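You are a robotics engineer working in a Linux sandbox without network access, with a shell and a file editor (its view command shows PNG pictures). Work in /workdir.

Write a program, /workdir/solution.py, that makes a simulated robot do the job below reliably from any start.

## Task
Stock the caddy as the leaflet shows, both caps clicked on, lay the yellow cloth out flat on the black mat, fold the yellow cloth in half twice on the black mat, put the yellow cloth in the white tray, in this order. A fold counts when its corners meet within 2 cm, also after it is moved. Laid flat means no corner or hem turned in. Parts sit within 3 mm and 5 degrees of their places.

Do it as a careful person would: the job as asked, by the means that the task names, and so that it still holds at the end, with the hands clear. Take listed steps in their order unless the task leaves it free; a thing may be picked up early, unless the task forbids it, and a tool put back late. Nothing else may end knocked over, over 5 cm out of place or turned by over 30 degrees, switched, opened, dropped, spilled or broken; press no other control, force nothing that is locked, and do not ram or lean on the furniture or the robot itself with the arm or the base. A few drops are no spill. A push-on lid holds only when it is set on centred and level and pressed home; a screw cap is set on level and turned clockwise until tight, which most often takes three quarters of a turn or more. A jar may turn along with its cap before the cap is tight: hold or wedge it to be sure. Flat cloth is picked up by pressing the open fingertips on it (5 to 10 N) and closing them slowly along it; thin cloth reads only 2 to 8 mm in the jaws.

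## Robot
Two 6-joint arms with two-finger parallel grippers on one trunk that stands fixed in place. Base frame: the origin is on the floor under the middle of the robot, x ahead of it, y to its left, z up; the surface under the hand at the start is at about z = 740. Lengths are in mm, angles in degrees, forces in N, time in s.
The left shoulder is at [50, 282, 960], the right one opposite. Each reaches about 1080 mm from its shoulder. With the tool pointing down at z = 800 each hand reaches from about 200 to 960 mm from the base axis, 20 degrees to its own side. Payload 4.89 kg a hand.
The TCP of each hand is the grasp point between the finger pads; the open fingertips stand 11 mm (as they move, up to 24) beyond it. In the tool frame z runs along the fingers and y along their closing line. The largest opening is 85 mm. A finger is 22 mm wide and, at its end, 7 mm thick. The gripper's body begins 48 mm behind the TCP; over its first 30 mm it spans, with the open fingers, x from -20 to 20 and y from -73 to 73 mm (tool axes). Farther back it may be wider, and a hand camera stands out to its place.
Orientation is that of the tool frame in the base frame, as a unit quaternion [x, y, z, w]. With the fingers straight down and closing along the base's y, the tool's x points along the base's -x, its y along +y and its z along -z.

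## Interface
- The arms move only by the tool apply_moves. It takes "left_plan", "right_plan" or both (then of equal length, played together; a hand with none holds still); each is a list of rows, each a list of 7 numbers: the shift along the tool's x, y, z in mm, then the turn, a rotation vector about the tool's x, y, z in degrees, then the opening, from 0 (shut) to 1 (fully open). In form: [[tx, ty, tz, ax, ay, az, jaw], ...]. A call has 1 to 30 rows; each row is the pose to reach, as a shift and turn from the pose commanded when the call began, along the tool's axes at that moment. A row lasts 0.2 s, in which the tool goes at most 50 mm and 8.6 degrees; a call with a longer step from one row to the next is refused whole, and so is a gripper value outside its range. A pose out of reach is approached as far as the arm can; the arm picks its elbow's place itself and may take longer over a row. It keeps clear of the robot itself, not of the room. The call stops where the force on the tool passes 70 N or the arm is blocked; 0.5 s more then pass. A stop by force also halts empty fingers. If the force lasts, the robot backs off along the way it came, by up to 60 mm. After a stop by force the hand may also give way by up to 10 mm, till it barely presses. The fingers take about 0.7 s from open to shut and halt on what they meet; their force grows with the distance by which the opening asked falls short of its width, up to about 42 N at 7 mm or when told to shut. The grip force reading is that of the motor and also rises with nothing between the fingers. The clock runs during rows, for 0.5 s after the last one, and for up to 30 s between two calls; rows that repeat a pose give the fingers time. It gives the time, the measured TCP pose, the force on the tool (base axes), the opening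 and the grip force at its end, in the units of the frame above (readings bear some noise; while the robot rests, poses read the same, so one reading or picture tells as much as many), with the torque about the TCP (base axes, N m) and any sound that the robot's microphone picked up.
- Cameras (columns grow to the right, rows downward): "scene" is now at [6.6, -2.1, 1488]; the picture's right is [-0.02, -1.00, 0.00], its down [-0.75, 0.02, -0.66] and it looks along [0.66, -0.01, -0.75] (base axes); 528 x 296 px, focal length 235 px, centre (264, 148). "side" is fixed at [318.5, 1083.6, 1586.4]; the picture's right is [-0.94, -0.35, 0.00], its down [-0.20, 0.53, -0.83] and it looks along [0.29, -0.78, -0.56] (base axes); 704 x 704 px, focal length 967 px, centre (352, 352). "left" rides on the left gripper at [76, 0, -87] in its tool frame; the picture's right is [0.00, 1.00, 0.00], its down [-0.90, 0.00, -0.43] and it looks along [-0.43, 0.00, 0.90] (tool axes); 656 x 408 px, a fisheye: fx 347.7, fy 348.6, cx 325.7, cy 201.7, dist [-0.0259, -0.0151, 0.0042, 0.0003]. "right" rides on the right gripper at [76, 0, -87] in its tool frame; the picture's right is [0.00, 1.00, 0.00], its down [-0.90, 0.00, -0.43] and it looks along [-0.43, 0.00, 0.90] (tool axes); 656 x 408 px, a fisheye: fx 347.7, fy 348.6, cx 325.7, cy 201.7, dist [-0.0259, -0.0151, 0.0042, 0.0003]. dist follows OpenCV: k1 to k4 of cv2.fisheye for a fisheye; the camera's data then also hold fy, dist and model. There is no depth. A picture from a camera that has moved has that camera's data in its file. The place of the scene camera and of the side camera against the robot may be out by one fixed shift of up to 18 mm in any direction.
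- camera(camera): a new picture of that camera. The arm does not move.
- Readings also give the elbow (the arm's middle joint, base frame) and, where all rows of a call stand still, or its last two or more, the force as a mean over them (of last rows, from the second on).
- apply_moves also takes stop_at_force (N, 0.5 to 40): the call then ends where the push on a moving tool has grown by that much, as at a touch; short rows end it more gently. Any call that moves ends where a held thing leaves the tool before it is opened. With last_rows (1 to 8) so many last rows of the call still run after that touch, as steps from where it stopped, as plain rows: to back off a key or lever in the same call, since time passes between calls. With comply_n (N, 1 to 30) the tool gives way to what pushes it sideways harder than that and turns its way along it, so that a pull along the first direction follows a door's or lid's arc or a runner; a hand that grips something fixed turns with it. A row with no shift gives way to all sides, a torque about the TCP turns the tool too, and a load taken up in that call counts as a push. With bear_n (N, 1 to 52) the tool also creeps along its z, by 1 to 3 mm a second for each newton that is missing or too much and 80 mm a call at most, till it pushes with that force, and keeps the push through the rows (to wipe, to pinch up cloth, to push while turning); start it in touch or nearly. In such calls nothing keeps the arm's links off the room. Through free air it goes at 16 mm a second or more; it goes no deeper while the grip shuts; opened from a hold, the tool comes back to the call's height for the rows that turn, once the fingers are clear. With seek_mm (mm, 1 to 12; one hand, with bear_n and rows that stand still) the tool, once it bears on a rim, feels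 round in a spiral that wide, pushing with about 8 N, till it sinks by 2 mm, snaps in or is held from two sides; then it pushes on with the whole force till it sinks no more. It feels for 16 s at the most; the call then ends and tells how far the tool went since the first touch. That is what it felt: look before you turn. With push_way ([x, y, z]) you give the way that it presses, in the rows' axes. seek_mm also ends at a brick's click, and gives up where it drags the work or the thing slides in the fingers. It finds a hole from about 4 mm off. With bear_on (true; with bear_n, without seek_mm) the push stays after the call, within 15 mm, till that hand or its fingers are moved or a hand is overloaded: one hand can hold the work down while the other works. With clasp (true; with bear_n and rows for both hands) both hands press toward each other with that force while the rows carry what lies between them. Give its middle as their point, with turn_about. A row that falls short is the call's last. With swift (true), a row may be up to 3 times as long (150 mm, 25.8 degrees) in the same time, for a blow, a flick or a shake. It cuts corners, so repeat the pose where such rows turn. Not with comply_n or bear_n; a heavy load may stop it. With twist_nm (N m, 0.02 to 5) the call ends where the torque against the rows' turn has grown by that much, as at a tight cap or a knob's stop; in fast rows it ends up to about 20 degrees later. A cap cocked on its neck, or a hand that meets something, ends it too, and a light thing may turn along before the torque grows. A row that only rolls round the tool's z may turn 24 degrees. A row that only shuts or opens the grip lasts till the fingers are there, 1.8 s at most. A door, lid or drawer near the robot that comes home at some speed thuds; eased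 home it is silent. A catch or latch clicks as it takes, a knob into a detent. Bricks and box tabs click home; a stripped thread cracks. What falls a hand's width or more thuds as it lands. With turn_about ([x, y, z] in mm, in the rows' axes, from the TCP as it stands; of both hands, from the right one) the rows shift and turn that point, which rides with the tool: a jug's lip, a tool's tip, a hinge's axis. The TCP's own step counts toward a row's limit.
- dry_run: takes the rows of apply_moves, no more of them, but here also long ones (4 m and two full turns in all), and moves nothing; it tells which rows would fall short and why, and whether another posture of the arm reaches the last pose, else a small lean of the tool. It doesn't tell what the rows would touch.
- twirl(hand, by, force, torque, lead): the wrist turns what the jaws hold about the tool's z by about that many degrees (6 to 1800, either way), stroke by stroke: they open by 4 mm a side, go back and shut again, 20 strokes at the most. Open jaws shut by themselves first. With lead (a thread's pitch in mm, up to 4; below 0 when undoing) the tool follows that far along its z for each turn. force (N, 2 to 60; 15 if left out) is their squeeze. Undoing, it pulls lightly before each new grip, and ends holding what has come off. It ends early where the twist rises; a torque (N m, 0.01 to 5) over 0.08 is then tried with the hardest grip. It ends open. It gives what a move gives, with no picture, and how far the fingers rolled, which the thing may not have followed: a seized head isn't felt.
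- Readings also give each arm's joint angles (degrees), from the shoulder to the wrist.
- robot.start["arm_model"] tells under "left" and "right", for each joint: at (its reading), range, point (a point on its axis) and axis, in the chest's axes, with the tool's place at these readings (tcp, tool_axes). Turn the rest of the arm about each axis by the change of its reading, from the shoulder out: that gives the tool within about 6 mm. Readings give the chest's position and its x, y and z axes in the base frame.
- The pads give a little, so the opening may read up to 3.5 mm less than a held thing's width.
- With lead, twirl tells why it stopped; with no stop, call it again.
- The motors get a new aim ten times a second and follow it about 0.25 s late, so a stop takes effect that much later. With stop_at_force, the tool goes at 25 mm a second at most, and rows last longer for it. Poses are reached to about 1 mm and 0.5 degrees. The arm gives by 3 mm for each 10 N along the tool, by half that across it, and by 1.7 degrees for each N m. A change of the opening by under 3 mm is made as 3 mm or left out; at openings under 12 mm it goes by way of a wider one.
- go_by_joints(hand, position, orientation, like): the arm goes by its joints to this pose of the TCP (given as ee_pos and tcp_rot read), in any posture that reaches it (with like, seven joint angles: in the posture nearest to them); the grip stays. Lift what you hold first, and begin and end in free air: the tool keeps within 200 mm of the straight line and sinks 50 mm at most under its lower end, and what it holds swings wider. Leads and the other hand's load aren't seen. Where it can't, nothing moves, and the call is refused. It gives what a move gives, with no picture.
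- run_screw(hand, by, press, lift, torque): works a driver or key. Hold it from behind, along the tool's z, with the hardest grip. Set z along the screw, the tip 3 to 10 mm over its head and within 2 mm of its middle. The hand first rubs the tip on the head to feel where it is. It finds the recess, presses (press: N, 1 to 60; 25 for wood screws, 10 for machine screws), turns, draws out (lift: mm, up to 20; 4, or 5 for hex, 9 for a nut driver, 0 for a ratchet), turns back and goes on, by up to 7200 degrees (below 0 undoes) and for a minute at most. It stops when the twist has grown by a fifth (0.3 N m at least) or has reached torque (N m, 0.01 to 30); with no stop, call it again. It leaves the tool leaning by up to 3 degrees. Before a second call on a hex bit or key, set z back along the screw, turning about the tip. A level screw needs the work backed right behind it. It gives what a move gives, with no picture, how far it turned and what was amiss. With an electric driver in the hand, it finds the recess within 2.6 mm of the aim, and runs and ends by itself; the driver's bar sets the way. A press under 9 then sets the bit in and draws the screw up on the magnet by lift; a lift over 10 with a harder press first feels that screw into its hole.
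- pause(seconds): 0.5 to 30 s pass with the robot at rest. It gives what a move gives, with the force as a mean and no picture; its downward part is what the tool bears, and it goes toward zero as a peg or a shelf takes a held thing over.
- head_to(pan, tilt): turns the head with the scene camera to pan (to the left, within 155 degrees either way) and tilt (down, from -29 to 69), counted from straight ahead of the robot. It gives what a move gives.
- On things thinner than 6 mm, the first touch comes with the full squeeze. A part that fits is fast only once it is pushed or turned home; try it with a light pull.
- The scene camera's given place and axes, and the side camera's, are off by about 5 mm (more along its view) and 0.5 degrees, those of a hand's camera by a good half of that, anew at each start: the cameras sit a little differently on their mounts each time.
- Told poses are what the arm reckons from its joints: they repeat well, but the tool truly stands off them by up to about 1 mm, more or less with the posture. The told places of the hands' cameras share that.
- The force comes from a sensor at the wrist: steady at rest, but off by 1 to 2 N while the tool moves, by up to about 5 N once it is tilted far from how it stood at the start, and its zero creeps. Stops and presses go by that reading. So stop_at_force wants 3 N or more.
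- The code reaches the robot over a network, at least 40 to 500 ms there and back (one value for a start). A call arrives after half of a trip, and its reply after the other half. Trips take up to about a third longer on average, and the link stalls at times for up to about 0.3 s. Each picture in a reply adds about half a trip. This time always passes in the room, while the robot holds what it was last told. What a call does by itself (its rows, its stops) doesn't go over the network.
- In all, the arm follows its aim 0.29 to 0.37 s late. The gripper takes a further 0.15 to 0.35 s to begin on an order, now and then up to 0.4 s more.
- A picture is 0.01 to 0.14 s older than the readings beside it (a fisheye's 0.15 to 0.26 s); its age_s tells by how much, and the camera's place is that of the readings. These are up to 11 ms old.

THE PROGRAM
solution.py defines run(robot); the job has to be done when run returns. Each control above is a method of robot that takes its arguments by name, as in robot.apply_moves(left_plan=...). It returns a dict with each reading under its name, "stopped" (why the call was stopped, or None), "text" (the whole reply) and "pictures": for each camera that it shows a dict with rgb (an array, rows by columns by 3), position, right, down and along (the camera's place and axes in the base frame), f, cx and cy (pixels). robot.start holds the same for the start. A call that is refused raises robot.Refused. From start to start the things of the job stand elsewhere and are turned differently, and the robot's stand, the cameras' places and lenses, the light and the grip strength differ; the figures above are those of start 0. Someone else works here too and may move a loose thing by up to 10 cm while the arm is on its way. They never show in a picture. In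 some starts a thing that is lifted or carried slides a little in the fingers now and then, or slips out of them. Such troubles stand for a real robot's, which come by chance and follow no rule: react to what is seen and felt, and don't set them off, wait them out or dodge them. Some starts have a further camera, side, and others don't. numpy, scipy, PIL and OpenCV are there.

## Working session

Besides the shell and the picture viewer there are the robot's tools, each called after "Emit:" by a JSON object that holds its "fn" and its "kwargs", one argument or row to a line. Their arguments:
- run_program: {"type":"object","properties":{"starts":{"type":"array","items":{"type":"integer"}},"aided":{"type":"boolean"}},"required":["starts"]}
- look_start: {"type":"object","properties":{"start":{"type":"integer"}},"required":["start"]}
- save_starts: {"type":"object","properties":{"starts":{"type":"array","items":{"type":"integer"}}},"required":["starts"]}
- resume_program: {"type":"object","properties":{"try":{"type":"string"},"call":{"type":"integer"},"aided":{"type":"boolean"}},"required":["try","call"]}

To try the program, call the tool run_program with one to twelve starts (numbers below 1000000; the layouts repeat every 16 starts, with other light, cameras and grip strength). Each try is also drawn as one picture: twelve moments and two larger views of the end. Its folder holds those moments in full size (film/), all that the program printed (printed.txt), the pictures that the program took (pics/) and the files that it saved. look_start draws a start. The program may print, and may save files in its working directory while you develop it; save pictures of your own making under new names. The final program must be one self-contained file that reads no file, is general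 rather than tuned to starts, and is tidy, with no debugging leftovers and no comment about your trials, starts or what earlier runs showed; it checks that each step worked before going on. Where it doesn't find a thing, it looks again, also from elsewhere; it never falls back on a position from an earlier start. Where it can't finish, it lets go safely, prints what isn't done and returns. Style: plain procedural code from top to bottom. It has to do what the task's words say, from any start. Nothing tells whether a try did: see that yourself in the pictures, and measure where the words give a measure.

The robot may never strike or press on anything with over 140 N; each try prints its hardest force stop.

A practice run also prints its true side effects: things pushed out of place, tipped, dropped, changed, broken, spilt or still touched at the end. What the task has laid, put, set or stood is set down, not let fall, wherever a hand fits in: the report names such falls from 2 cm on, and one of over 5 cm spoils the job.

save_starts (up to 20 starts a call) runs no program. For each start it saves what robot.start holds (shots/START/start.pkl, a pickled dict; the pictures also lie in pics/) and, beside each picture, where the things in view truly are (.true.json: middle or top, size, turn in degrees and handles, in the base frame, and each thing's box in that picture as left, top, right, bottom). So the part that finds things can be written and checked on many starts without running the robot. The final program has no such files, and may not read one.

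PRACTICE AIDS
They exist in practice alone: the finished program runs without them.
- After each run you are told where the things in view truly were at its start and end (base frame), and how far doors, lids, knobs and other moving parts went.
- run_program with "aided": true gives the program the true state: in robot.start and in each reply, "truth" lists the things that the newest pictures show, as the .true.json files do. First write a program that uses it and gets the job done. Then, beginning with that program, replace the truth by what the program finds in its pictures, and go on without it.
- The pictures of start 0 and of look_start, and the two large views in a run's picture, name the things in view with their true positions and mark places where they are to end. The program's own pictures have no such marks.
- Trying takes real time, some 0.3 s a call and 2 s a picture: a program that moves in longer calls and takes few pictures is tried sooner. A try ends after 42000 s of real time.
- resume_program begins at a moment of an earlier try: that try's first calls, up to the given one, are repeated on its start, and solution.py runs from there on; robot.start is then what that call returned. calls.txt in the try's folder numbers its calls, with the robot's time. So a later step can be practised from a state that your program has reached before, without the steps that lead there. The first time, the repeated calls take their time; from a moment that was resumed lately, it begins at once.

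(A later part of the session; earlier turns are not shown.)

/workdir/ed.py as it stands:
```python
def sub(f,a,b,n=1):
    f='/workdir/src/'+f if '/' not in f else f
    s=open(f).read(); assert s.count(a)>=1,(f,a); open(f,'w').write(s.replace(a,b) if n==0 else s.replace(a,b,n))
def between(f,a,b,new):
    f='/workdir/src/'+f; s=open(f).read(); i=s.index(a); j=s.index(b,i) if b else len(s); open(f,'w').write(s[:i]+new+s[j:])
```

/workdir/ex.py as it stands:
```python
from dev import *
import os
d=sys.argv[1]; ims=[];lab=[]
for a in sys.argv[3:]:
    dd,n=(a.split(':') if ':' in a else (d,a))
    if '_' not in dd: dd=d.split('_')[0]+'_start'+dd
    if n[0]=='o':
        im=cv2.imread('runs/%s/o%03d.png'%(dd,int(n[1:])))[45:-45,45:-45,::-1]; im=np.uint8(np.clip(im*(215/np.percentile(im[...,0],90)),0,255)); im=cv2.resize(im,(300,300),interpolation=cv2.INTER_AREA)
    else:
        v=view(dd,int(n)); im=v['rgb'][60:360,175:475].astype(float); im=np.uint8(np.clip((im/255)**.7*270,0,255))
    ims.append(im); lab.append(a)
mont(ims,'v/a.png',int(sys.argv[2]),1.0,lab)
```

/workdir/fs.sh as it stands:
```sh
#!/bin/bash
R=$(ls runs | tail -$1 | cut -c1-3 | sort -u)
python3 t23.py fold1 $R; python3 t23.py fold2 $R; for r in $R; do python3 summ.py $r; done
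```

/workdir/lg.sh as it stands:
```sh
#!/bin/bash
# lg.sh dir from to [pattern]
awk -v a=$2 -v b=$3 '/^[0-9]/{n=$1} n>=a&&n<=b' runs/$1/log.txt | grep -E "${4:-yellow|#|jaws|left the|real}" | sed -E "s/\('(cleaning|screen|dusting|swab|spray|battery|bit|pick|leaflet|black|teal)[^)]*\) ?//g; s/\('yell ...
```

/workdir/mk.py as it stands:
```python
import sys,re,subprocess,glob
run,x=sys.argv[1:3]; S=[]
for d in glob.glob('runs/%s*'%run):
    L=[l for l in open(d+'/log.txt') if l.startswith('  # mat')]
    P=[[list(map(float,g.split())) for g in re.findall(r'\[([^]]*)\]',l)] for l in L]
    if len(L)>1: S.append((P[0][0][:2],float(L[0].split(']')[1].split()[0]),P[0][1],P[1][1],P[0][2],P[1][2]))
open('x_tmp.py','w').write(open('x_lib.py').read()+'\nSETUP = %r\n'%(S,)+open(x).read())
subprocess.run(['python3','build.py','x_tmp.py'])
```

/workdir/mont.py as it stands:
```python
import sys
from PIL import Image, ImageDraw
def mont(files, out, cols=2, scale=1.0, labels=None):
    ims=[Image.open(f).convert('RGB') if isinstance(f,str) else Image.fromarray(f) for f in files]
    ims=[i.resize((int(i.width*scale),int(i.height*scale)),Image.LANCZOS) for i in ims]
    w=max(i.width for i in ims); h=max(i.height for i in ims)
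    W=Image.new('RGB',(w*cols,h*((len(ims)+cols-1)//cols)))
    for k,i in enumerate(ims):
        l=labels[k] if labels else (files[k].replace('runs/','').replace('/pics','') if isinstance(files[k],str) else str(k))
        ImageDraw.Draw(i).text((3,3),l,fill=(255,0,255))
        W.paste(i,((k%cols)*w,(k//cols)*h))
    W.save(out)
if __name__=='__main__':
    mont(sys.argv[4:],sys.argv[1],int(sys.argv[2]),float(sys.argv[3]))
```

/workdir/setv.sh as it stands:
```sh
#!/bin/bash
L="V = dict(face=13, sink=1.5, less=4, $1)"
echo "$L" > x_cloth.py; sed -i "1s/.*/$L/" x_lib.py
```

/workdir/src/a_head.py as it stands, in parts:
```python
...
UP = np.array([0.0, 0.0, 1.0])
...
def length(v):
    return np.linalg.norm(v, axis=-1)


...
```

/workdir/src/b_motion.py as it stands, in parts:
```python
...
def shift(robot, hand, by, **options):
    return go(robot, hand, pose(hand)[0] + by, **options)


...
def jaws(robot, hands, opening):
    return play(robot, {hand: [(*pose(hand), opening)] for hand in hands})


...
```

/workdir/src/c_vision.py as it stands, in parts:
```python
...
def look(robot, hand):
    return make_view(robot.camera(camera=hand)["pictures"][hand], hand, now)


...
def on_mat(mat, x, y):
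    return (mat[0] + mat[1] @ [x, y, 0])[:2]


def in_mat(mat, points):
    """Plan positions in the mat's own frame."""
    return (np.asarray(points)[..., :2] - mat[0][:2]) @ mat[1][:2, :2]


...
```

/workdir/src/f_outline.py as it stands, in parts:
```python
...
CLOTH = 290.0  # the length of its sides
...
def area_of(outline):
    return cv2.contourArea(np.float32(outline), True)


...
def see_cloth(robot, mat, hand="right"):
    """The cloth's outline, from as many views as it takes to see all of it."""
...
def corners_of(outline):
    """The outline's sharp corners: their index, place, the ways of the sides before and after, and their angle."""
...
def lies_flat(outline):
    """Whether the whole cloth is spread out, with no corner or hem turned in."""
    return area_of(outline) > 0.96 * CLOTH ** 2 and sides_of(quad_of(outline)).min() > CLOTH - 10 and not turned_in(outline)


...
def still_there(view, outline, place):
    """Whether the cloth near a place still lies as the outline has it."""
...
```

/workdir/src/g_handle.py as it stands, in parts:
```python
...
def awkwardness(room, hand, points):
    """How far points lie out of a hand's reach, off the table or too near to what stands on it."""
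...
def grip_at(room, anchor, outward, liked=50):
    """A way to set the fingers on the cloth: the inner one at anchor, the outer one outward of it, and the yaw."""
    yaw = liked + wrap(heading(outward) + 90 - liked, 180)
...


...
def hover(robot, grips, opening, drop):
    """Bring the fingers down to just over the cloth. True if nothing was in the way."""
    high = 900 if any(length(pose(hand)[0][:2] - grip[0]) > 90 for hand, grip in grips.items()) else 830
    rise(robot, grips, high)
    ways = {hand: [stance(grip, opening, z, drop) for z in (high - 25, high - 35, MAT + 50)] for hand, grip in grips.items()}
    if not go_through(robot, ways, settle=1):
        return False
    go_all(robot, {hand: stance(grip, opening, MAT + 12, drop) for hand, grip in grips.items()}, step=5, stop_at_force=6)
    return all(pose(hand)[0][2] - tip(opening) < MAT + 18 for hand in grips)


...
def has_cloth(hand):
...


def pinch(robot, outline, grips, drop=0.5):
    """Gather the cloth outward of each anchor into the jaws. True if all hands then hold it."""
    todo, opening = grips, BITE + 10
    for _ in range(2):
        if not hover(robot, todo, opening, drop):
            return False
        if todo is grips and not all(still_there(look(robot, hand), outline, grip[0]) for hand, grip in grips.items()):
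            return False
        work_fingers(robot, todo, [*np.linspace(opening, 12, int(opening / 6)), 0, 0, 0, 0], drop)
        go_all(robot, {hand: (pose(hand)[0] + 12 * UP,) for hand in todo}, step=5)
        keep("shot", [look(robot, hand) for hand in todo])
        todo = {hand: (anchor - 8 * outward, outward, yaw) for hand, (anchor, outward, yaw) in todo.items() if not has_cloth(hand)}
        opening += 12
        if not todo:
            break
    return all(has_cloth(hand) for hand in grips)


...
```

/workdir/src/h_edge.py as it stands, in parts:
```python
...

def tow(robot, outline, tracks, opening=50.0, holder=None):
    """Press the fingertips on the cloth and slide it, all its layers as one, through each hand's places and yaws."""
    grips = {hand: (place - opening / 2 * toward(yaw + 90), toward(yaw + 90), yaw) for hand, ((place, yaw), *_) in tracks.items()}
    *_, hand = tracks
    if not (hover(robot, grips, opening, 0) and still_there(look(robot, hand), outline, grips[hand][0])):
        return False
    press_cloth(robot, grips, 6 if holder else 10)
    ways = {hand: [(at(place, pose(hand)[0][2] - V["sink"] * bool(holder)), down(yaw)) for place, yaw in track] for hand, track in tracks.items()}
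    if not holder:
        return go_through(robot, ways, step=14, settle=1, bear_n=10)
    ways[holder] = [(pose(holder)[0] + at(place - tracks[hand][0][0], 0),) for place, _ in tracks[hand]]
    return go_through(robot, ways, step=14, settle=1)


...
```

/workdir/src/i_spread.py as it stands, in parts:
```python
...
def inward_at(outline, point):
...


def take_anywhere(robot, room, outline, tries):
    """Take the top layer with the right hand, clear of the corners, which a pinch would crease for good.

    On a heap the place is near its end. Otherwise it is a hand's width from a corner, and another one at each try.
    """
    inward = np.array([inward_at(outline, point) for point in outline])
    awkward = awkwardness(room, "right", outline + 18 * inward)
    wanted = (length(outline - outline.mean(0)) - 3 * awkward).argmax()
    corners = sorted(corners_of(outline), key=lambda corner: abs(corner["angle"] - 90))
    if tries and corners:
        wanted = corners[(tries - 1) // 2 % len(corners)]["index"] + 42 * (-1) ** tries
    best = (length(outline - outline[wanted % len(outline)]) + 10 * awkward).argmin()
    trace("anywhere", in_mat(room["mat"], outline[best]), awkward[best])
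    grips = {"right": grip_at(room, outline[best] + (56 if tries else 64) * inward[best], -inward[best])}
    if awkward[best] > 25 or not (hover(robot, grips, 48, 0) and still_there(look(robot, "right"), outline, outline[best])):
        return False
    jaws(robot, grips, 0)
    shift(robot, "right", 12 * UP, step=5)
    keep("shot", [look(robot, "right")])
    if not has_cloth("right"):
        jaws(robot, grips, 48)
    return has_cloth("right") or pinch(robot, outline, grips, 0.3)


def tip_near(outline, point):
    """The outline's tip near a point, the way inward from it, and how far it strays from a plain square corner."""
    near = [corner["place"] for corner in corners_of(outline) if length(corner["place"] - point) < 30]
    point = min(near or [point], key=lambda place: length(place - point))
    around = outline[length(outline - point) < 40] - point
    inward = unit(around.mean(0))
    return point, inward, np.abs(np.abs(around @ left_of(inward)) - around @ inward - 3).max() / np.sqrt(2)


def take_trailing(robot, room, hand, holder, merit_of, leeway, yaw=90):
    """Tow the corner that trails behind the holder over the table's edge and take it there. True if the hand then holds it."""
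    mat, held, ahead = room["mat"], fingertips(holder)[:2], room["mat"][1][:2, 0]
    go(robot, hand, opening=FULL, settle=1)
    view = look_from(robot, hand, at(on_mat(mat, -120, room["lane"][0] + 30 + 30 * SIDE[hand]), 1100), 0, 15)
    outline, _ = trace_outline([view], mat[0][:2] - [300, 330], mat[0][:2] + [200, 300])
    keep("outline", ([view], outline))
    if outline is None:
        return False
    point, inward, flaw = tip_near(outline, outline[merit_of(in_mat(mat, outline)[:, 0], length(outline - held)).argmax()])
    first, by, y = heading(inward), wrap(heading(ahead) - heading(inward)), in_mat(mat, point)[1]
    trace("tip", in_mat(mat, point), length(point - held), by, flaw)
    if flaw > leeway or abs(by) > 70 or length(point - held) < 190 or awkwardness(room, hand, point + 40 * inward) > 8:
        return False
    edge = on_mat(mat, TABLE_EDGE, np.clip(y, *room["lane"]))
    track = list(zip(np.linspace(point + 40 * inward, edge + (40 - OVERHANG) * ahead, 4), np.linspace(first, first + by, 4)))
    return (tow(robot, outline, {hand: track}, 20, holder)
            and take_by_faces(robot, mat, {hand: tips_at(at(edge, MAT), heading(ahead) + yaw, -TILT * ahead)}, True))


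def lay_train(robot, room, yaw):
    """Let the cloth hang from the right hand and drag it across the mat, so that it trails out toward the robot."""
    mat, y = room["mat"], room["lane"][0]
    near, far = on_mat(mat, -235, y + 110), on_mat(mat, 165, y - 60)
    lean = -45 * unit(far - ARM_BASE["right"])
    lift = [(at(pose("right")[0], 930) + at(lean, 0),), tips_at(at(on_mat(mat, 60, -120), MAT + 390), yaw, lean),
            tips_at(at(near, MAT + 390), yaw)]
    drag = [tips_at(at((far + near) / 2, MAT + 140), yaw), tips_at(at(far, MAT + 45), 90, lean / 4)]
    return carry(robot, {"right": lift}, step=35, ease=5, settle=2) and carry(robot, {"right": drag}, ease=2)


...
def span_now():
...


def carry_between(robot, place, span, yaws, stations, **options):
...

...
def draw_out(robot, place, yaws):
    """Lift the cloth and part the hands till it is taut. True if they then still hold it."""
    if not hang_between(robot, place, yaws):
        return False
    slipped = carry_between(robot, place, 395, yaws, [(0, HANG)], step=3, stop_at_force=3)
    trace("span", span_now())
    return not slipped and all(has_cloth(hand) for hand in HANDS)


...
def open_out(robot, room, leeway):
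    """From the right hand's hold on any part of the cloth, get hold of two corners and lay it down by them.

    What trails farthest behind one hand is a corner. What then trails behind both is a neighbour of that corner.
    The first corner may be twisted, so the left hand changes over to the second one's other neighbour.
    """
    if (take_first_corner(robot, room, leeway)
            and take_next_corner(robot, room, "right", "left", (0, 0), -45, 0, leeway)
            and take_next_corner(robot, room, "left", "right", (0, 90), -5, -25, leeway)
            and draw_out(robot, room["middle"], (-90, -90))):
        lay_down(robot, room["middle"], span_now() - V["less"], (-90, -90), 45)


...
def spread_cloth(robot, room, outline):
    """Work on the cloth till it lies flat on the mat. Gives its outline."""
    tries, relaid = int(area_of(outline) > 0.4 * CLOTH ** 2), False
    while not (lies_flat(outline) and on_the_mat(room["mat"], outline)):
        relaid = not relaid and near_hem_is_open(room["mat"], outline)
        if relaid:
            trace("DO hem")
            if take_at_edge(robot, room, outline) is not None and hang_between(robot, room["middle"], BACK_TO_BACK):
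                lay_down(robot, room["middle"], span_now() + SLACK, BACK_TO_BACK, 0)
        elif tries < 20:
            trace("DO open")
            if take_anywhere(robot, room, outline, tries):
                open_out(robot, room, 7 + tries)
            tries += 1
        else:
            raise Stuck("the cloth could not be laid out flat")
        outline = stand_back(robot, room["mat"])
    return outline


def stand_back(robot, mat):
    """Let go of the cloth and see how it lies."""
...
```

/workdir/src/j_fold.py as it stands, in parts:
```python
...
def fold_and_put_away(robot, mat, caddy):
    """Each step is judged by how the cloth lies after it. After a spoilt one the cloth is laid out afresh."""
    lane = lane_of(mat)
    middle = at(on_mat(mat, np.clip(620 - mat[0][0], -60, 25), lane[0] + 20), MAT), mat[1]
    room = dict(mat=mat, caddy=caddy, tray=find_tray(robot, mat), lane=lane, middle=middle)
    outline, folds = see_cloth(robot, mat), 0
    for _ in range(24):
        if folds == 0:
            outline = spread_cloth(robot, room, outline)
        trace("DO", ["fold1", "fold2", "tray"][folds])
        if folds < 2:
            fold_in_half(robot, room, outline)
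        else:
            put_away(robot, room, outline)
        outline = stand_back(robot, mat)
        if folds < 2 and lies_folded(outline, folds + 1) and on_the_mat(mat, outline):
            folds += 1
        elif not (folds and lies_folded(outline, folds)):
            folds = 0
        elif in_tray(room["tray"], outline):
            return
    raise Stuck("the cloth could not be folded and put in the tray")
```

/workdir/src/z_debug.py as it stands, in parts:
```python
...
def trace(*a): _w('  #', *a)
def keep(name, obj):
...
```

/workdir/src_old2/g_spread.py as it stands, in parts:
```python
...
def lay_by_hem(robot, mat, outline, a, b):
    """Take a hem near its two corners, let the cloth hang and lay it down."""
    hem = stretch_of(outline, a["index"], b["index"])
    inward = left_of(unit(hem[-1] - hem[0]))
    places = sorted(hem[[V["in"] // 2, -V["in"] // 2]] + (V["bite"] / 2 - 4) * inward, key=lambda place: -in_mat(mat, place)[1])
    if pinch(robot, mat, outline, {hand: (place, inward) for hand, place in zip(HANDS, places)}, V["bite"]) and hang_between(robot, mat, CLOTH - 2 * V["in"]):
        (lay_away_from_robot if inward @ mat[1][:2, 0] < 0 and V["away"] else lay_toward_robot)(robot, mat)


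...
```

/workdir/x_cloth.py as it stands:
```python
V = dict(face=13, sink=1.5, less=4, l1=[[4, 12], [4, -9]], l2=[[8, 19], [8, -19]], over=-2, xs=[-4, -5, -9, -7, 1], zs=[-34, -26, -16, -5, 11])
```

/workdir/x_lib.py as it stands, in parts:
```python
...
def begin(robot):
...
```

Emit:
{"fn": "resume_program", "kwargs": {
  "try": "088_start232",
  "call": 275,
  "aided": true
}}

```text
start 232: the program ran to its end; ended at 776 s after 114 calls; force stops 0; side effects: none; picture: runs/107_start232/film.png
truly, at the start (base frame, mm): cleaning caddy middle [664.0, 370.0, 758.0], turned -174.0 degrees; screen spray middle [504.0, 373.0, 792.0], turned -68.0 degrees; dusting brush middle [439.0, 490.0, 787.0], turned -144.0 degrees; swab tube middle [437.0, 438.0, 773.0], turned 3.0 degrees; spray cap middle [390.0, 396.0, 754.0], turned 176.0 degrees; swab tube top middle [689.0, 496.0, 750.0], turned -33.0 degrees; yellow cloth middle [835.0, -195.0, 763.0], its own corners [[826.0, -211.0, 741.0], [935.0, -186.0, 741.0], [865.0, -206.0, 800.0], [724.0, -208.0, 741.0]], 22% lying open; black mat top [595.0, 105.0, 742.0], turned -84.0 degrees; white tray top [563.0, -265.0, 744.0], turned -84.0 degrees; white tray middle [563.0, -265.0, 752.0], turned -84.0 degrees; leaflet middle [951.0, 165.0, 873.0], turned -83.0 degrees; bit packet middle [650.0, -437.0, 748.0], turned 2.0 degrees; pick tin middle [745.0, -428.0, 748.0], turned -84.0 degrees; battery packet middle [531.0, -449.0, 748.0], turned 9.0 degrees
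truly, at the end (base frame, mm): cleaning caddy middle [665.0, 370.0, 758.0], turned -174.0 degrees; screen spray middle [712.0, 376.0, 799.0], turned -69.0 degrees; dusting brush middle [662.0, 371.0, 794.0], turned 157.0 degrees; swab tube middle [618.0, 365.0, 781.0], turned 2.0 degrees; spray cap middle [712.0, 379.0, 842.0], turned 173.0 degrees; swab tube top middle [618.0, 367.0, 814.0], turned -33.0 degrees; yellow cloth middle [569.0, -266.0, 749.0], its own corners [[492.0, -201.0, 745.0], [500.0, -198.0, 748.0], [497.0, -199.0, 750.0], [495.0, -204.0, 755.0]], 26% lying open; black mat top [595.0, 105.0, 742.0], turned -84.0 degrees; white tray top [563.0, -265.0, 744.0], turned -84.0 degrees; leaflet middle [951.0, 165.0, 873.0], turned -83.0 degrees
truly, parts that move: teal kit box right front ear turns from 90 (shut) to 0 (open) degrees: -0 at the start, -0 to -0 on the way, -0 at the end; teal kit box inner wall turns from 90 (shut) to 0 (open) degrees: -0 at the start, -0 to -0 on the way, -0 at the end; teal kit box wall top turns from 90 (shut) to 0 (open) degrees: -0 at the start, -0 to -0 on the way, -0 at the end; teal kit box front wall turns from 90 (shut) to 0 (open) degrees: -0 at the start, -0 to -0 on the way, -0 at the end
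```

```bash
cd /workdir && ./fs.sh 3
```

```text
105:234 over [18,20] droop [[-18,14,-7],[-22,-13,-7]] jaws [[-12,14,16],[-14,-9,20]] land [[27,13],[25,-11]] gap [[2,-1,1],[-3,0,2]]
106:235 over [23,18] droop [[-23,14,-10],[-15,-11,-11]] jaws [[-15,13,20],[-11,-8,16]] land [[29,13],[23,-7]] gap [[1,0,2],[-3,3,9]]
107:232 over [20,21] droop [[-19,15,-8],[-21,-15,-10]] jaws [[-13,13,18],[-16,-11,23]] land [[27,12],[26,-11]] gap [[1,-2,1],[-6,3,12]]
105:234 over [14,20] droop [[-14,19,-7],[-14,20,-6]] jaws [[-8,17,11],[-8,18,12]] land [[19,22],[26,20]] far [[1,1,0],[-1,-1,2]] near [[-3,2,5],[4,1,4]] max 7
106:235 over [18,21] droop [[-6,18,-18],[-16,19,-11]] jaws [[-10,18,12],[-12,17,18]] land [[18,20],[29,20]] far [[2,0,0],[-2,0,3]] near [[-8,0,16],[2,0,5]] max 19
107:232 over [19,19] droop [[-17,18,-11],[-16,16,-9]] jaws [[-11,17,14],[-9,16,14]] land [[25,21],[28,22]] far [[-1,3,0],[1,-3,3]] near [[-2,0,12],[1,1,6]] max 12
234  | fold1 >98@19g295 l2r2 >51@39g4 | fold2 >50@53g294 l2r2 >26@73g7 | tray >26@92g10 l4r4 >26@115g8
235  | fold1 >98@19g289 l2r2 >50@39g10 | fold2 LEFT@46 >50@52g291 l3r2 >26@72g19 | tray >27@87g29 l5r5 >26@110g23
232  | fold1 >98@19g291 l2r2 >49@39g14 | fold2 LEFT@46 >52@52g293 l3r2 >27@72g12 | tray LEFT@81 >27@91g19 l5r6 >26@114g11
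```

```bash
cd /workdir && ./lg.sh 106_start235 30 110 'yellow' | cut -c1-120; python3 ex.py 106_start235 4 57 60 65 o72 o87 92 95 o110
```

```text
32 CAM right fold_in_half [[722,-120,743],[701,-114,773],[699,170,776],[721,173,743]],0,776.0)
37 CAM right stand_back/see_cloth [[722,-119,743],[719,-116,752],[722,174,745],[721,174,743]],0,754.0)
50 CAM right stand_back/see_cloth [[728,85,743],[724,83,751],[437,86,732],[446,85,725]],0,755.0)
60 CAM right take_side/take_by_faces [[724,88,743],[719,86,751],[440,84,768],[442,85,762]],0.48,769.0)
62 CAM left fold_in_half/corner_at [[724,88,743],[720,86,751],[641,85,833],[640,86,829]],0.27,837.0)
65 CAM right fold_in_half [[724,88,743],[720,87,749],[702,86,772],[700,87,769]],0.25,776.0)
70 CAM right stand_back/see_cloth [[724,88,743],[721,87,746],[725,87,748],[714,87,759]],0.26,762.0)
85 CAM right stand_back/see_cloth [[442,170,735],[441,166,743],[440,170,746],[434,155,758]],0.27,764.0)
92 CAM right take_side/take_by_faces [[442,170,735],[441,166,743],[440,170,746],[434,156,758]],0.27,764.0)
95 CAM right take_side/take_by_faces [[444,169,760],[444,165,762],[444,169,763],[439,156,773]],0.25,774.0)
97 CAM left put_away/hang_over_tray [[547,170,935],[548,166,935],[549,170,937],[547,157,948]],0.08,950.0)
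100 CAM left put_away/hang_over_tray [[646,-212,936],[647,-216,936],[647,-212,938],[643,-226,948]],0.09,952.0)
108 CAM right stand_back/see_cloth [[564,-211,745],[567,-215,749],[569,-211,751],[565,-226,762]],0.26,771.0)
```

View /workdir/v/a.png

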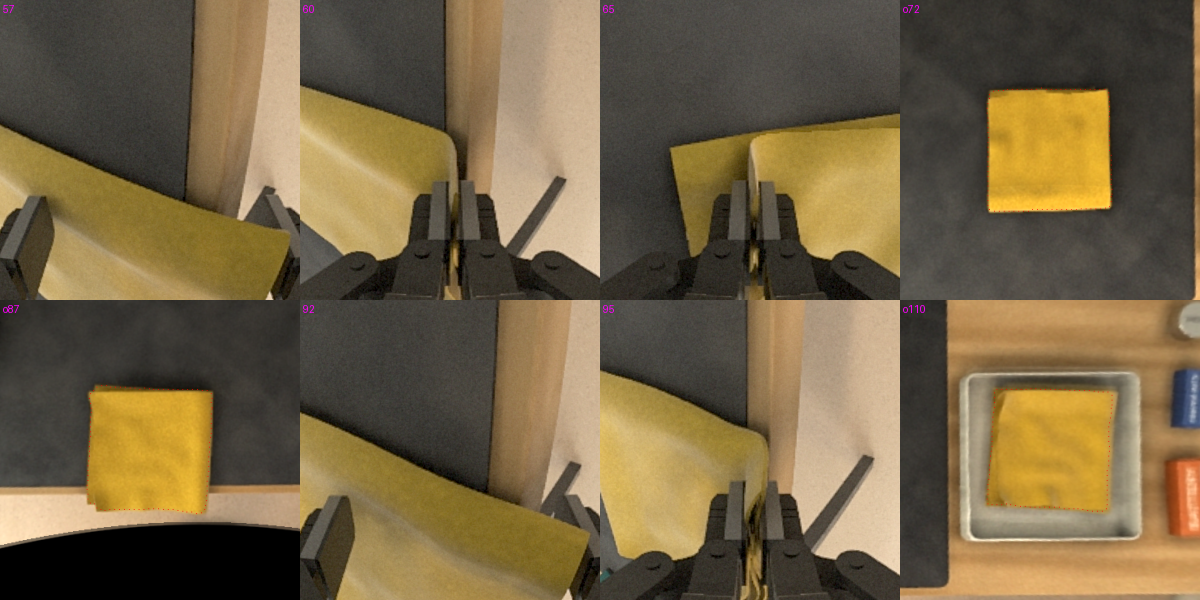

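```bash
cd /workdir && ./setv.sh "l1=[[4, 15], [1, -6]], l2=[[3, 22], [5, -19]], over=0, xs=[-4, -5, -9, -7, 1], zs=[-34, -26, -16, -5, 11]"; sed -i 's/def tow(robot, outline, tracks, opening=50.0/def tow(robot, outline, tracks, opening=66.0/' src/h_edge.py; cat ch.py; python3 ch.py 8 0.42 088_start228:150-620; grep -E "# tip|# DO" runs/088_start228/log.txt | cut -c4-60 | head -36 | paste - - - 
```

```text
# chain pictures of runs: outlines (true corners, grips) and scene shots while hanging. ch.py cols scale dir[:from-to] ...
import sys,re,cv2,numpy as np,dev
from mont import mont
ims=[];lab=[]
for a in sys.argv[3:]:
    d,_,r=a.partition(':'); lo,hi=map(int,(r or '0-9999').split('-')); n=0; cur=None
    L=open('runs/%s/log.txt'%d).read().splitlines()
    for i,l in enumerate(L):
        if l[0].isdigit(): n=int(l.split()[0])
        if not lo<=n<=hi: continue
        if 'carry' in l and ' l [' in l and ' r [' in l: H=np.array([eval(p) for p in re.findall(r' [lr] (\[.*?\])',l)])
        if 'CAM scene' in l and 'draw_out' in l:
            continue; im=np.pad(v['rgb'],((99,99),(99,99),(0,0)))[u[1]+99-62:u[1]+99+62,u[0]+99-75:u[0]+99+75]
            ims.append(cv2.resize(im,(400,430),interpolation=cv2.INTER_CUBIC)); lab.append('%d s%s'%(n,L[i-1].split(')')[1].split()[0]))
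        if '# TRUE' in l:
            c=np.array(eval(l[l.index('[['):l.index(']]')+2])); im=cv2.imread('runs/%s/o%03d.png'%(d,n))
            if im is None: continue
            m=re.search(r'CENTRE (\S+) (\S+)',l); mid=np.array([float(m[1]),float(m[2])])
            im=np.uint8(np.clip(im[...,::-1]*(215/np.percentile(im[...,2],93)),0,255)).copy()
            px=lambda p,mid=mid:(int(229-(p[1]-mid[1])),int(229-(p[0]-mid[0])))
            for k,p in enumerate(c): cv2.circle(im,px(p),5,[(255,0,0),(0,255,0),(60,120,255),(255,255,255)][k],-1)
            ims.append(im[15:-15,30:-30]); lab.append('%s:%d'%(d[9:],n)); cur=(im,px)
        if cur and 'pinch/go_through' in l:
            for p in re.findall(r' [lr] (\[.*?\])',l): cv2.drawMarker(cur[0],cur[1](eval(p)),(255,0,255),cv2.MARKER_CROSS,16,2)
mont(ims,'v/a.png',int(sys.argv[1]),float(sys.argv[2]),lab)
 DO open	 tip [-8.28 75.26] 266.65 72.24 2.64	 tip [-56.99   1.46] 256.95 32.62 16.26
 tip [-82.24 -58.46] 257.32 19.79 5.66	 tip [ -24.73 -118.14] 221.01 -1.46 2.12	 DO open
 tip [-167.34  -71.41] 337.83 -5.01 14.22	 tip [-163.73  -69.8 ] 334.69 -2.80 12.14	 tip [-159.35  -42.94] 336.21 8.70 12.07
 tip [-161.98  -63.3 ] 334.10 1.96 10.63	 DO open	 tip [-142.76  -54.26] 317.75 8.21 9.73
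 tip [-73.78 -44.88] 253.84 38.56 7.88	 tip [-143.11  -69.98] 312.98 8.74 10.47	 tip [-98.43 -70.13] 271.27 -12.45 18.20
 DO open	 tip [-66.16  21.61] 276.83 -4.72 3.58	 tip [ -37.61 -108.79] 226.30 -0.24 13.01
 DO open	 tip [-169.88  -87.74] 337.87 14.88 6.88	 tip [-74.51 -33.98] 207.95 4.70 11.94
 DO open	 tip [-134.29  -94.69] 300.88 18.17 3.35	 tip [-89.39 -75.03] 240.39 -13.11 15.29
 DO open	 tip [ -0.19 -89.51] 170.51 0.20 11.20	 tip [ 3.54 31.29] 227.73 51.06 6.69
 tip [ -81.8  -117.15] 232.15 10.28 13.91	 DO open	 DO open
 tip [ -94.1  -164.58] 261.93 -20.91 2.76	 tip [-77.06 -31.38] 261.18 18.61 11.50	 tip [-83.54  36.11] 158.63 33.82 2.64
 DO open	 tip [-62.77  21.97] 273.69 40.57 5.67	
```

View /workdir/v/a.png

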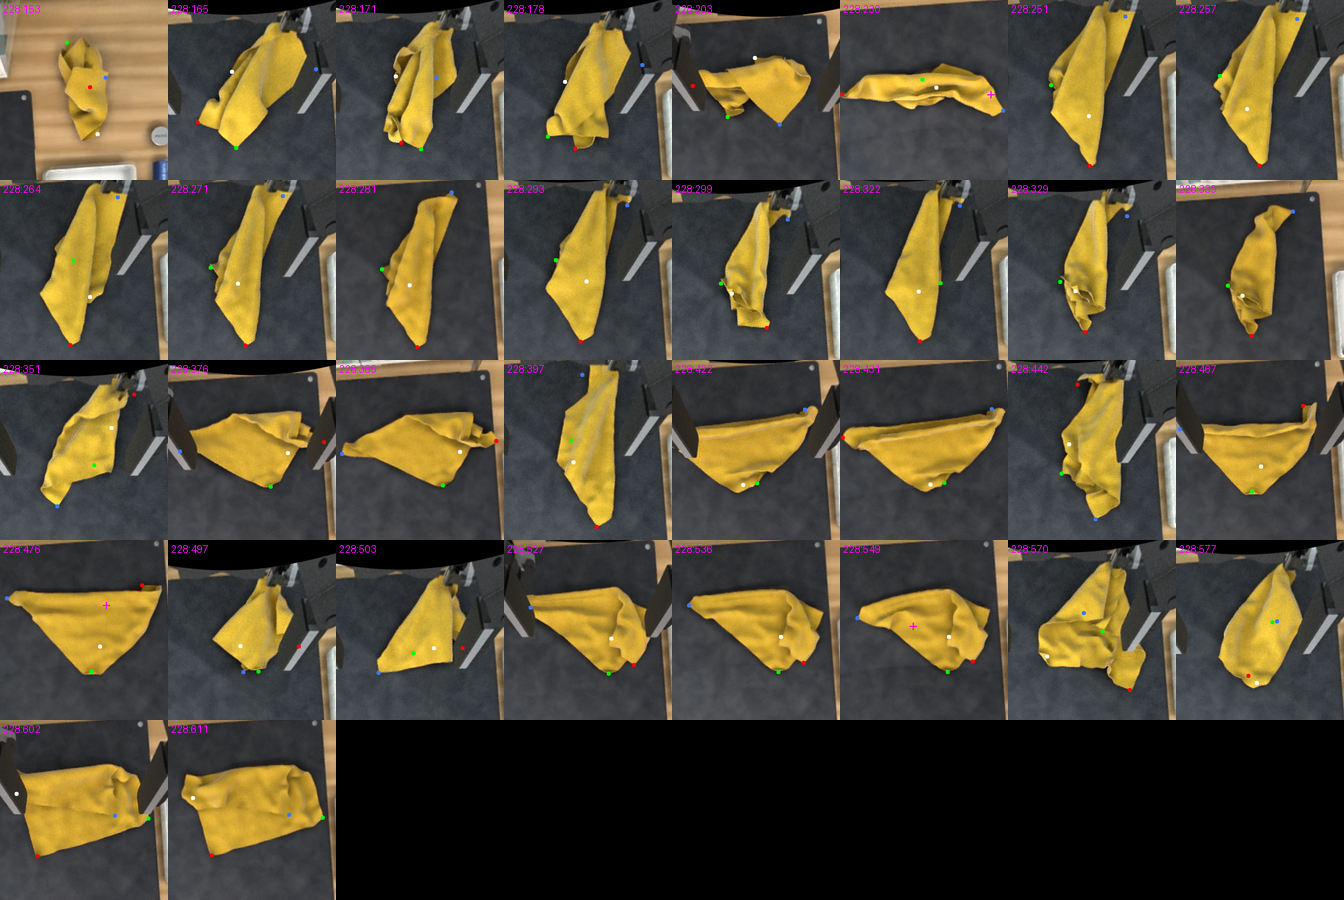

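```bash
cd /workdir && python3 ch.py 9 0.38 088_start225:342-660 088_start227:150-390 088_start236:150-235; grep -E "# tip|# DO o" runs/088_start225/log.txt | cut -c4-60 | sed -n '5,22p' | paste - - - ; echo; grep -E "# tip|# DO o" runs/088_start227/log.txt | cut -c4-60 | sed -n '1,13p' | paste - - -
```

```text
 DO open	 tip [-30.93 -48.36] 212.43 23.56 2.12	 tip [-43.84 -65.45] 217.43 14.81 2.12
 tip [-21.49 -39.13] 207.25 52.31 13.58	 tip [-31.19 -41.  ] 215.92 21.99 2.12	 tip [-118.96 -124.36] 265.52 -1.46 2.12
 tip [-182.63 -104.22] 253.01 -3.33 9.43	 DO open	 tip [-88.29 -61.96] 262.19 21.16 18.26
 tip [-70.57  13.9 ] 276.24 85.40 8.74	 tip [-102.4  -97.5] 270.35 -11.10 2.12	 tip [-95.62 -46.47] 220.69 -3.90 13.19
 DO open	 tip [-88.5  -74.71] 258.83 5.82 7.04	 tip [-101.07 -101.01] 262.65 -10.39 2.12
 tip [-144.11 -134.35] 206.96 -24.07 10.27	 DO open	 tip [-57.03   9.23] 261.67 36.58 3.63

 DO open	 tip [-75.41 -22.95] 262.14 47.76 11.10	 tip [-100.13   21.42] 305.90 14.63 2.12
 tip [-90.58  12.8 ] 183.86 20.95 2.12	 DO open	 tip [-79.35  47.41] 302.51 34.70 2.12
 tip [-85.8  -97.69] 250.69 -4.16 2.12	 tip [-136.45  -94.53] 216.97 41.26 17.26	 DO open
 tip [-14.96 -82.52] 186.52 57.82 12.83	 tip [ -52.51 -101.38] 219.66 18.25 3.20	 tip [ -61.93 -106.97] 229.29 11.83 10.32
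 tip [ -31.35 -106.91] 197.87 2.19 16.06		
```

View /workdir/v/a.png

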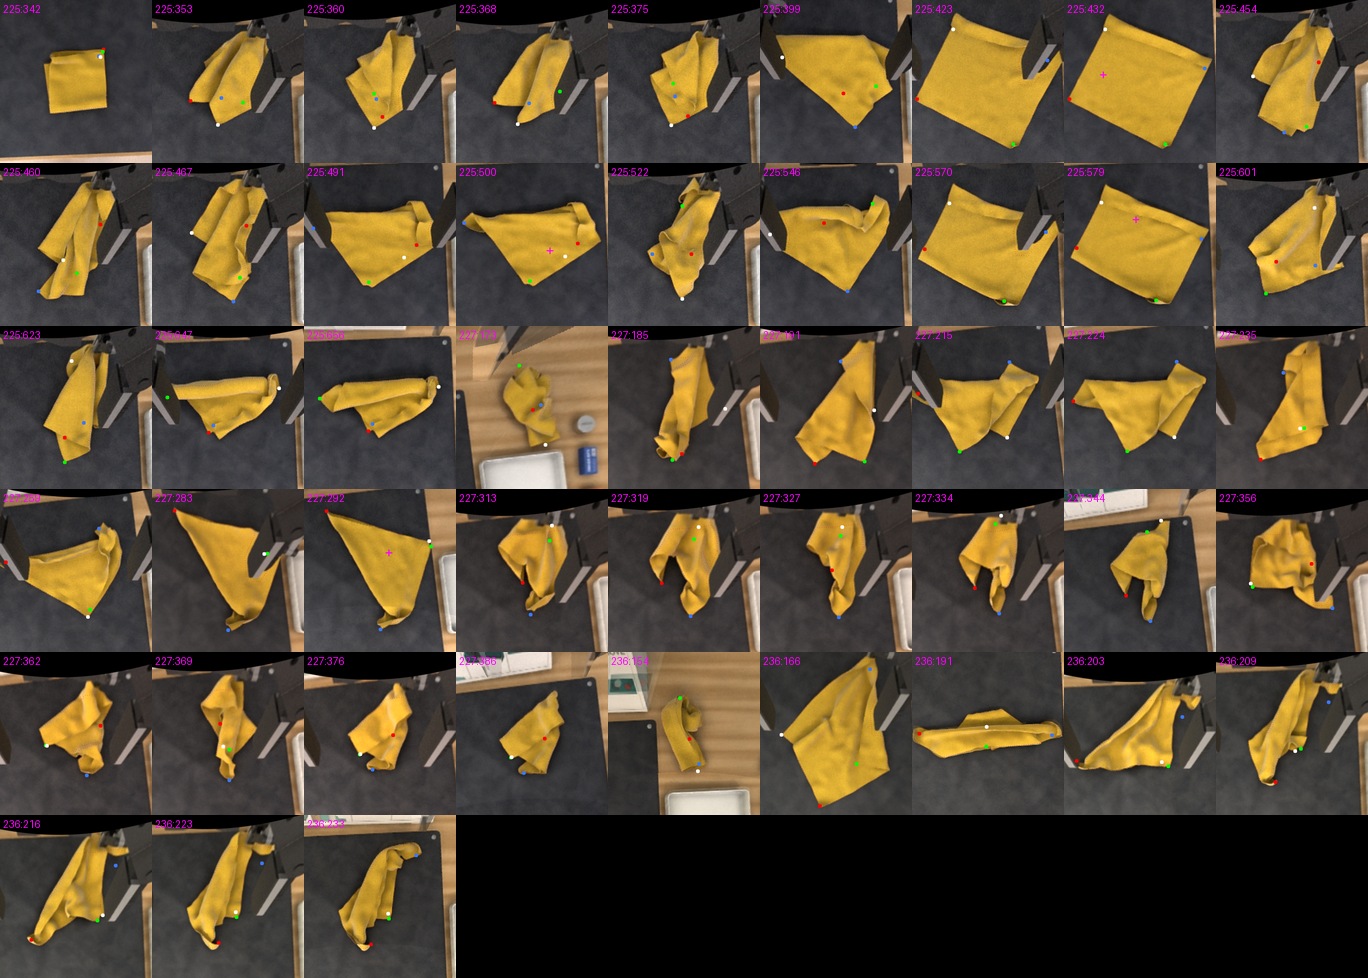

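```bash
cd /workdir && python3 - <<'E'
from ed import *
between('i_spread.py','def take_anywhere','def tip_near','''def middle_of_hem(outline, tries):
    """A point well away from the corners, on a side that leads to a square one. It is another side at each try."""
    corners = sorted(corners_of(outline), key=lambda corner: abs(corner["angle"] - 90))
    start, way = corners[(tries - 1) // 4 % len(corners)]["index"] if corners else 0, (-1) ** tries
    steps = [(corner["index"] - start) * way % len(outline) for corner in corners]
    return outline[(start + way * min([130] + [step for step in steps if step > 40]) // 2) % len(outline)]


def take_anywhere(robot, room, outline, tries):
    """Take the top layer with the right hand, clear of the corners, which a pinch would crease for good."""
    inward = np.array([inward_at(outline, point) for point in outline])
    awkward = awkwardness(room, "right", outline + 18 * inward)
    wanted = middle_of_hem(outline, tries) if tries else outline[(length(outline - outline.mean(0)) - 3 * awkward).argmax()]
    best = (length(outline - wanted) + 10 * awkward).argmin()
    trace("anywhere", in_mat(room["mat"], outline[best]), awkward[best])
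    grips = {"right": grip_at(room, outline[best] + (V["in"] if tries else 64) * inward[best], -inward[best])}
    if awkward[best] > 25 or not (hover(robot, grips, 48, 0) and still_there(look(robot, "right"), outline, outline[best])):
        return False
    jaws(robot, grips, 0)
    shift(robot, "right", 12 * UP, step=5)
    keep("shot", [look(robot, "right")])
    if not has_cloth("right"):
        jaws(robot, grips, 48)
    return has_cloth("right") or pinch(robot, outline, grips, 0)


''')
sub('g_handle.py','BITE + 10','V["bite"]')
sub('i_spread.py','length(point - held) < 190','length(point - held) < 165')
sub('i_spread.py','on_mat(mat, 165, y - 60)','on_mat(mat, min(235, 870 - mat[0][0]), y - 60)')
sub('i_spread.py','''    slipped = carry_between(robot, place, 395,''','''    carry_between(robot, place, 380,''')
sub('i_spread.py','return not slipped and all(','return all(')
sub('i_spread.py','''and draw_out(robot, room["middle"], (-90, -90))):''','''and draw_out(robot, room["middle"], (-90, -90)) and span_now() < CLOTH):''')
sub('i_spread.py','''    tries, relaid = int(area_of(outline) > 0.4 * CLOTH ** 2), False
''','''    relaid = False
''')
sub('i_spread.py','''        elif tries < 20:
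            trace("DO open")
            if take_anywhere(robot, room, outline, tries):
                open_out(robot, room, 7 + tries)
            tries += 1
''','''        elif room["tries"] < 20:
            trace("DO open")
            if take_anywhere(robot, room, outline, room["tries"]):
                open_out(robot, room, 7 + room["tries"])
            room["tries"] += 1
''')
sub('j_fold.py','lane=lane, middle=middle)','lane=lane, middle=middle, tries=0)')
E
cat > x_e4.py <<'E'
def run(robot):
    room = begin(robot)
    outline = see_cloth(robot, room["mat"]); trace("DO open")
    if take_anywhere(robot, room, outline, V["tries"]):
        open_out(robot, room, 8)
    lies_flat(stand_back(robot, room["mat"]))
E
./setv.sh "tries=1, bite=36, l1=[[4, 15], [1, -6]], l2=[[3, 22], [5, -19]], over=0, xs=[-4, -5, -9, -7, 1], zs=[-34, -26, -16, -5, 11], **{'in': 52}"; python3 mk.py 088 x_e4.py
```

```text
1798 lines
```

Emit:
{"fn": "resume_program", "kwargs": {
  "try": "088_start227",
  "call": 292,
  "aided": true
}}

```text
start 227: the program ran to its end; ended at 610 s after 28 calls; force stops 0; side effects: none; picture: runs/108_start227/film.png
truly, at the start (base frame, mm): cleaning caddy middle [652.0, 300.0, 757.0], turned -166.0 degrees; screen spray middle [610.0, 388.0, 792.0], turned 44.0 degrees; dusting brush middle [839.0, 375.0, 787.0], turned -45.0 degrees; swab tube middle [518.0, 348.0, 773.0], turned -36.0 degrees; spray cap middle [454.0, 295.0, 754.0], turned -43.0 degrees; swab tube top middle [647.0, 449.0, 750.0], turned 175.0 degrees; yellow cloth middle [899.0, -352.0, 759.0], its own corners [[884.0, -367.0, 741.0], [1001.0, -331.0, 742.0], [897.0, -388.0, 775.0], [792.0, -400.0, 741.0]], 21% lying open; black mat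 top [683.0, 35.0, 742.0], turned -83.0 degrees; white tray top [658.0, -336.0, 744.0], turned -83.0 degrees; white tray middle [658.0, -336.0, 752.0], turned -83.0 degrees; battery packet middle [630.0, -520.0, 748.0], turned 10.0 degrees; bit packet middle [749.0, -506.0, 748.0], turned 3.0 degrees
truly, at the end (base frame, mm): cleaning caddy middle [653.0, 300.0, 757.0], turned -166.0 degrees; screen spray middle [699.0, 313.0, 799.0], turned 44.0 degrees; dusting brush middle [651.0, 301.0, 794.0], turned -45.0 degrees; swab tube middle [608.0, 289.0, 781.0], turned -34.0 degrees; spray cap middle [699.0, 315.0, 841.0], turned -38.0 degrees; swab tube top middle [608.0, 290.0, 814.0], turned 180.0 degrees; yellow cloth middle [751.0, -90.0, 761.0], its own corners [[794.0, -22.0, 748.0], [766.0, -172.0, 743.0], [710.0, -48.0, 757.0], [837.0, -85.0, 743.0]], 23% lying open; black mat top [683.0, 35.0, 742.0], turned -83.0 degrees; white tray top [658.0, -336.0, 744.0], turned -83.0 degrees; leaflet middle [1022.0, 154.0, 873.0], turned -81.0 degrees
truly, parts that move: teal kit box right front ear turns from 90 (shut) to 0 (open) degrees: -0 at the start, -0 to -0 on the way, -0 at the end; teal kit box inner wall turns from 90 (shut) to 0 (open) degrees: -0 at the start, -0 to -0 on the way, -0 at the end; teal kit box wall top turns from 90 (shut) to 0 (open) degrees: -0 at the start, -0 to -0 on the way, -0 at the end; teal kit box front wall turns from 90 (shut) to 0 (open) degrees: -0 at the start, -0 to -0 on the way, -0 at the end; teal kit box left front ear turns from 90 (shut) to 0 (open) degrees: -0 at the start, -0 to -0 on the way, -0 at the end
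```

Emit:
{"fn": "resume_program", "kwargs": {
  "try": "088_start228",
  "call": 476,
  "aided": true
}}

```text
start 228: the program ran to its end; ended at 1203 s after 56 calls; force stops 0; side effects: none; picture: runs/109_start228/film.png
truly, at the start (base frame, mm): cleaning caddy middle [605.0, 376.0, 756.0], turned -113.0 degrees; screen spray middle [434.0, 412.0, 792.0], turned 98.0 degrees; dusting brush middle [440.0, 339.0, 787.0], turned 55.0 degrees; swab tube middle [496.0, 359.0, 773.0], turned -36.0 degrees; spray cap middle [350.0, 437.0, 754.0], turned -151.0 degrees; swab tube top middle [504.0, 408.0, 750.0], turned -60.0 degrees; yellow cloth middle [838.0, -318.0, 760.0], its own corners [[835.0, -335.0, 741.0], [942.0, -280.0, 742.0], [858.0, -372.0, 768.0], [723.0, -353.0, 741.0]], 22% lying open; black mat top [584.0, 41.0, 742.0], turned -86.0 degrees; white tray top [540.0, -329.0, 744.0], turned -86.0 degrees; white tray middle [540.0, -329.0, 752.0], turned -86.0 degrees; battery packet middle [503.0, -512.0, 748.0], turned 7.0 degrees; bit packet middle [622.0, -503.0, 748.0], turned 0.0 degrees; leaflet middle [937.0, 81.0, 873.0], turned -85.0 degrees
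truly, at the end (base frame, mm): cleaning caddy middle [605.0, 376.0, 756.0], turned -113.0 degrees; screen spray middle [624.0, 419.0, 797.0], turned 97.0 degrees; dusting brush middle [604.0, 374.0, 793.0], turned 70.0 degrees; swab tube middle [586.0, 332.0, 779.0], turned -37.0 degrees; spray cap middle [624.0, 419.0, 840.0], turned -152.0 degrees; swab tube top middle [586.0, 332.0, 813.0], turned -60.0 degrees; yellow cloth middle [626.0, -48.0, 747.0], its own corners [[663.0, -241.0, 751.0], [562.0, -106.0, 765.0], [649.0, 150.0, 776.0], [510.0, -31.0, 755.0]], 57% lying open; black mat top [584.0, 41.0, 742.0], turned -86.0 degrees; white tray top [540.0, -330.0, 744.0], turned -86.0 degrees; leaflet middle [937.0, 81.0, 873.0], turned -85.0 degrees
truly, parts that move: teal kit box inner wall turns from 90 (shut) to 0 (open) degrees: -0 at the start, -0 to -0 on the way, -0 at the end; teal kit box right front ear turns from 90 (shut) to 0 (open) degrees: -0 at the start, -0 to -0 on the way, -0 at the end; teal kit box wall top turns from 90 (shut) to 0 (open) degrees: -0 at the start, -0 to -0 on the way, -0 at the end; teal kit box front wall turns from 90 (shut) to 0 (open) degrees: -0 at the start, -0 to -0 on the way, -0 at the end; teal kit box left front ear turns from 90 (shut) to 0 (open) degrees: -0 at the start, -0 to -0 on the way, -0 at the end
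```

Emit:
{"fn": "resume_program", "kwargs": {
  "try": "088_start225",
  "call": 342,
  "aided": true
}}

```text
start 225: the program ran to its end; ended at 784 s after 59 calls; force stops 0; side effects: none; picture: runs/110_start225/film.png
truly, at the start (base frame, mm): cleaning caddy middle [785.0, 301.0, 756.0], turned 97.0 degrees; screen spray middle [609.0, 378.0, 792.0], turned -163.0 degrees; dusting brush middle [498.0, 273.0, 787.0], turned -13.0 degrees; swab tube middle [697.0, 299.0, 773.0], turned -139.0 degrees; spray cap middle [516.0, 366.0, 754.0], turned -176.0 degrees; swab tube top middle [608.0, 277.0, 750.0], turned -98.0 degrees; yellow cloth middle [972.0, -387.0, 757.0], its own corners [[955.0, -403.0, 741.0], [1066.0, -358.0, 741.0], [1033.0, -310.0, 741.0], [826.0, -426.0, 741.0]], 32% lying open; black mat top [704.0, -37.0, 742.0], turned -88.0 degrees; white tray top [649.0, -404.0, 744.0], turned -88.0 degrees; white tray middle [649.0, -404.0, 752.0], turned -88.0 degrees; battery packet middle [606.0, -586.0, 748.0], turned 5.0 degrees; leaflet middle [1055.0, 53.0, 873.0], turned -90.0 degrees; bit packet middle [726.0, -581.0, 748.0], turned -2.0 degrees
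truly, at the end (base frame, mm): cleaning caddy middle [785.0, 301.0, 756.0], turned 97.0 degrees; screen spray middle [792.0, 255.0, 797.0], turned -163.0 degrees; dusting brush middle [785.0, 303.0, 793.0], turned -13.0 degrees; swab tube middle [780.0, 349.0, 779.0], turned -139.0 degrees; spray cap middle [792.0, 255.0, 840.0], turned -176.0 degrees; swab tube top middle [780.0, 349.0, 813.0], turned -98.0 degrees; yellow cloth middle [811.0, -164.0, 751.0], its own corners [[940.0, -124.0, 743.0], [934.0, -119.0, 745.0], [743.0, -96.0, 744.0], [743.0, -83.0, 747.0]], 34% lying open; black mat top [704.0, -37.0, 742.0], turned -88.0 degrees; white tray top [649.0, -404.0, 744.0], turned -88.0 degrees; leaflet middle [1055.0, 53.0, 873.0], turned -90.0 degrees
truly, parts that move: teal kit box right front ear turns from 90 (shut) to 0 (open) degrees: -0 at the start, -0 to -0 on the way, -0 at the end; teal kit box inner wall turns from 90 (shut) to 0 (open) degrees: -0 at the start, -0 to -0 on the way, -0 at the end; teal kit box wall top turns from 90 (shut) to 0 (open) degrees: -0 at the start, -0 to -0 on the way, -0 at the end; teal kit box front wall turns from 90 (shut) to 0 (open) degrees: -0 at the start, -0 to -0 on the way, -0 at the end; teal kit box left front ear turns from 90 (shut) to 0 (open) degrees: -0 at the start, -0 to -0 on the way, -0 at the end
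```

```bash
cd /workdir && ./fs.sh 3; python3 ch.py 8 0.4 $(ls runs | tail -3); grep -h "pinch/go_through" runs/10[89]*/log.txt runs/110*/log.txt | cut -c1-100
```

```text
227  | open r0 r48 r1 LEFT@22 >23@28
228  | open r2 t16 t4 l2 s301 t14 >56@56
225  | open r0 r48 r4 t2 SHORT:hover@27 t2 SHORT:hover@34 t2 SHORT:hover@42 t14 >34@59
20 pinch/go_through 3 t595 5s r [688.5, -127.9, 777.2] F[0, 0, 0] w0.8 g25  
20 pinch/go_through 3 t683 6s r [668.8, -45.3, 779.4] F[0, 0, 0] w3.6 g40  
```

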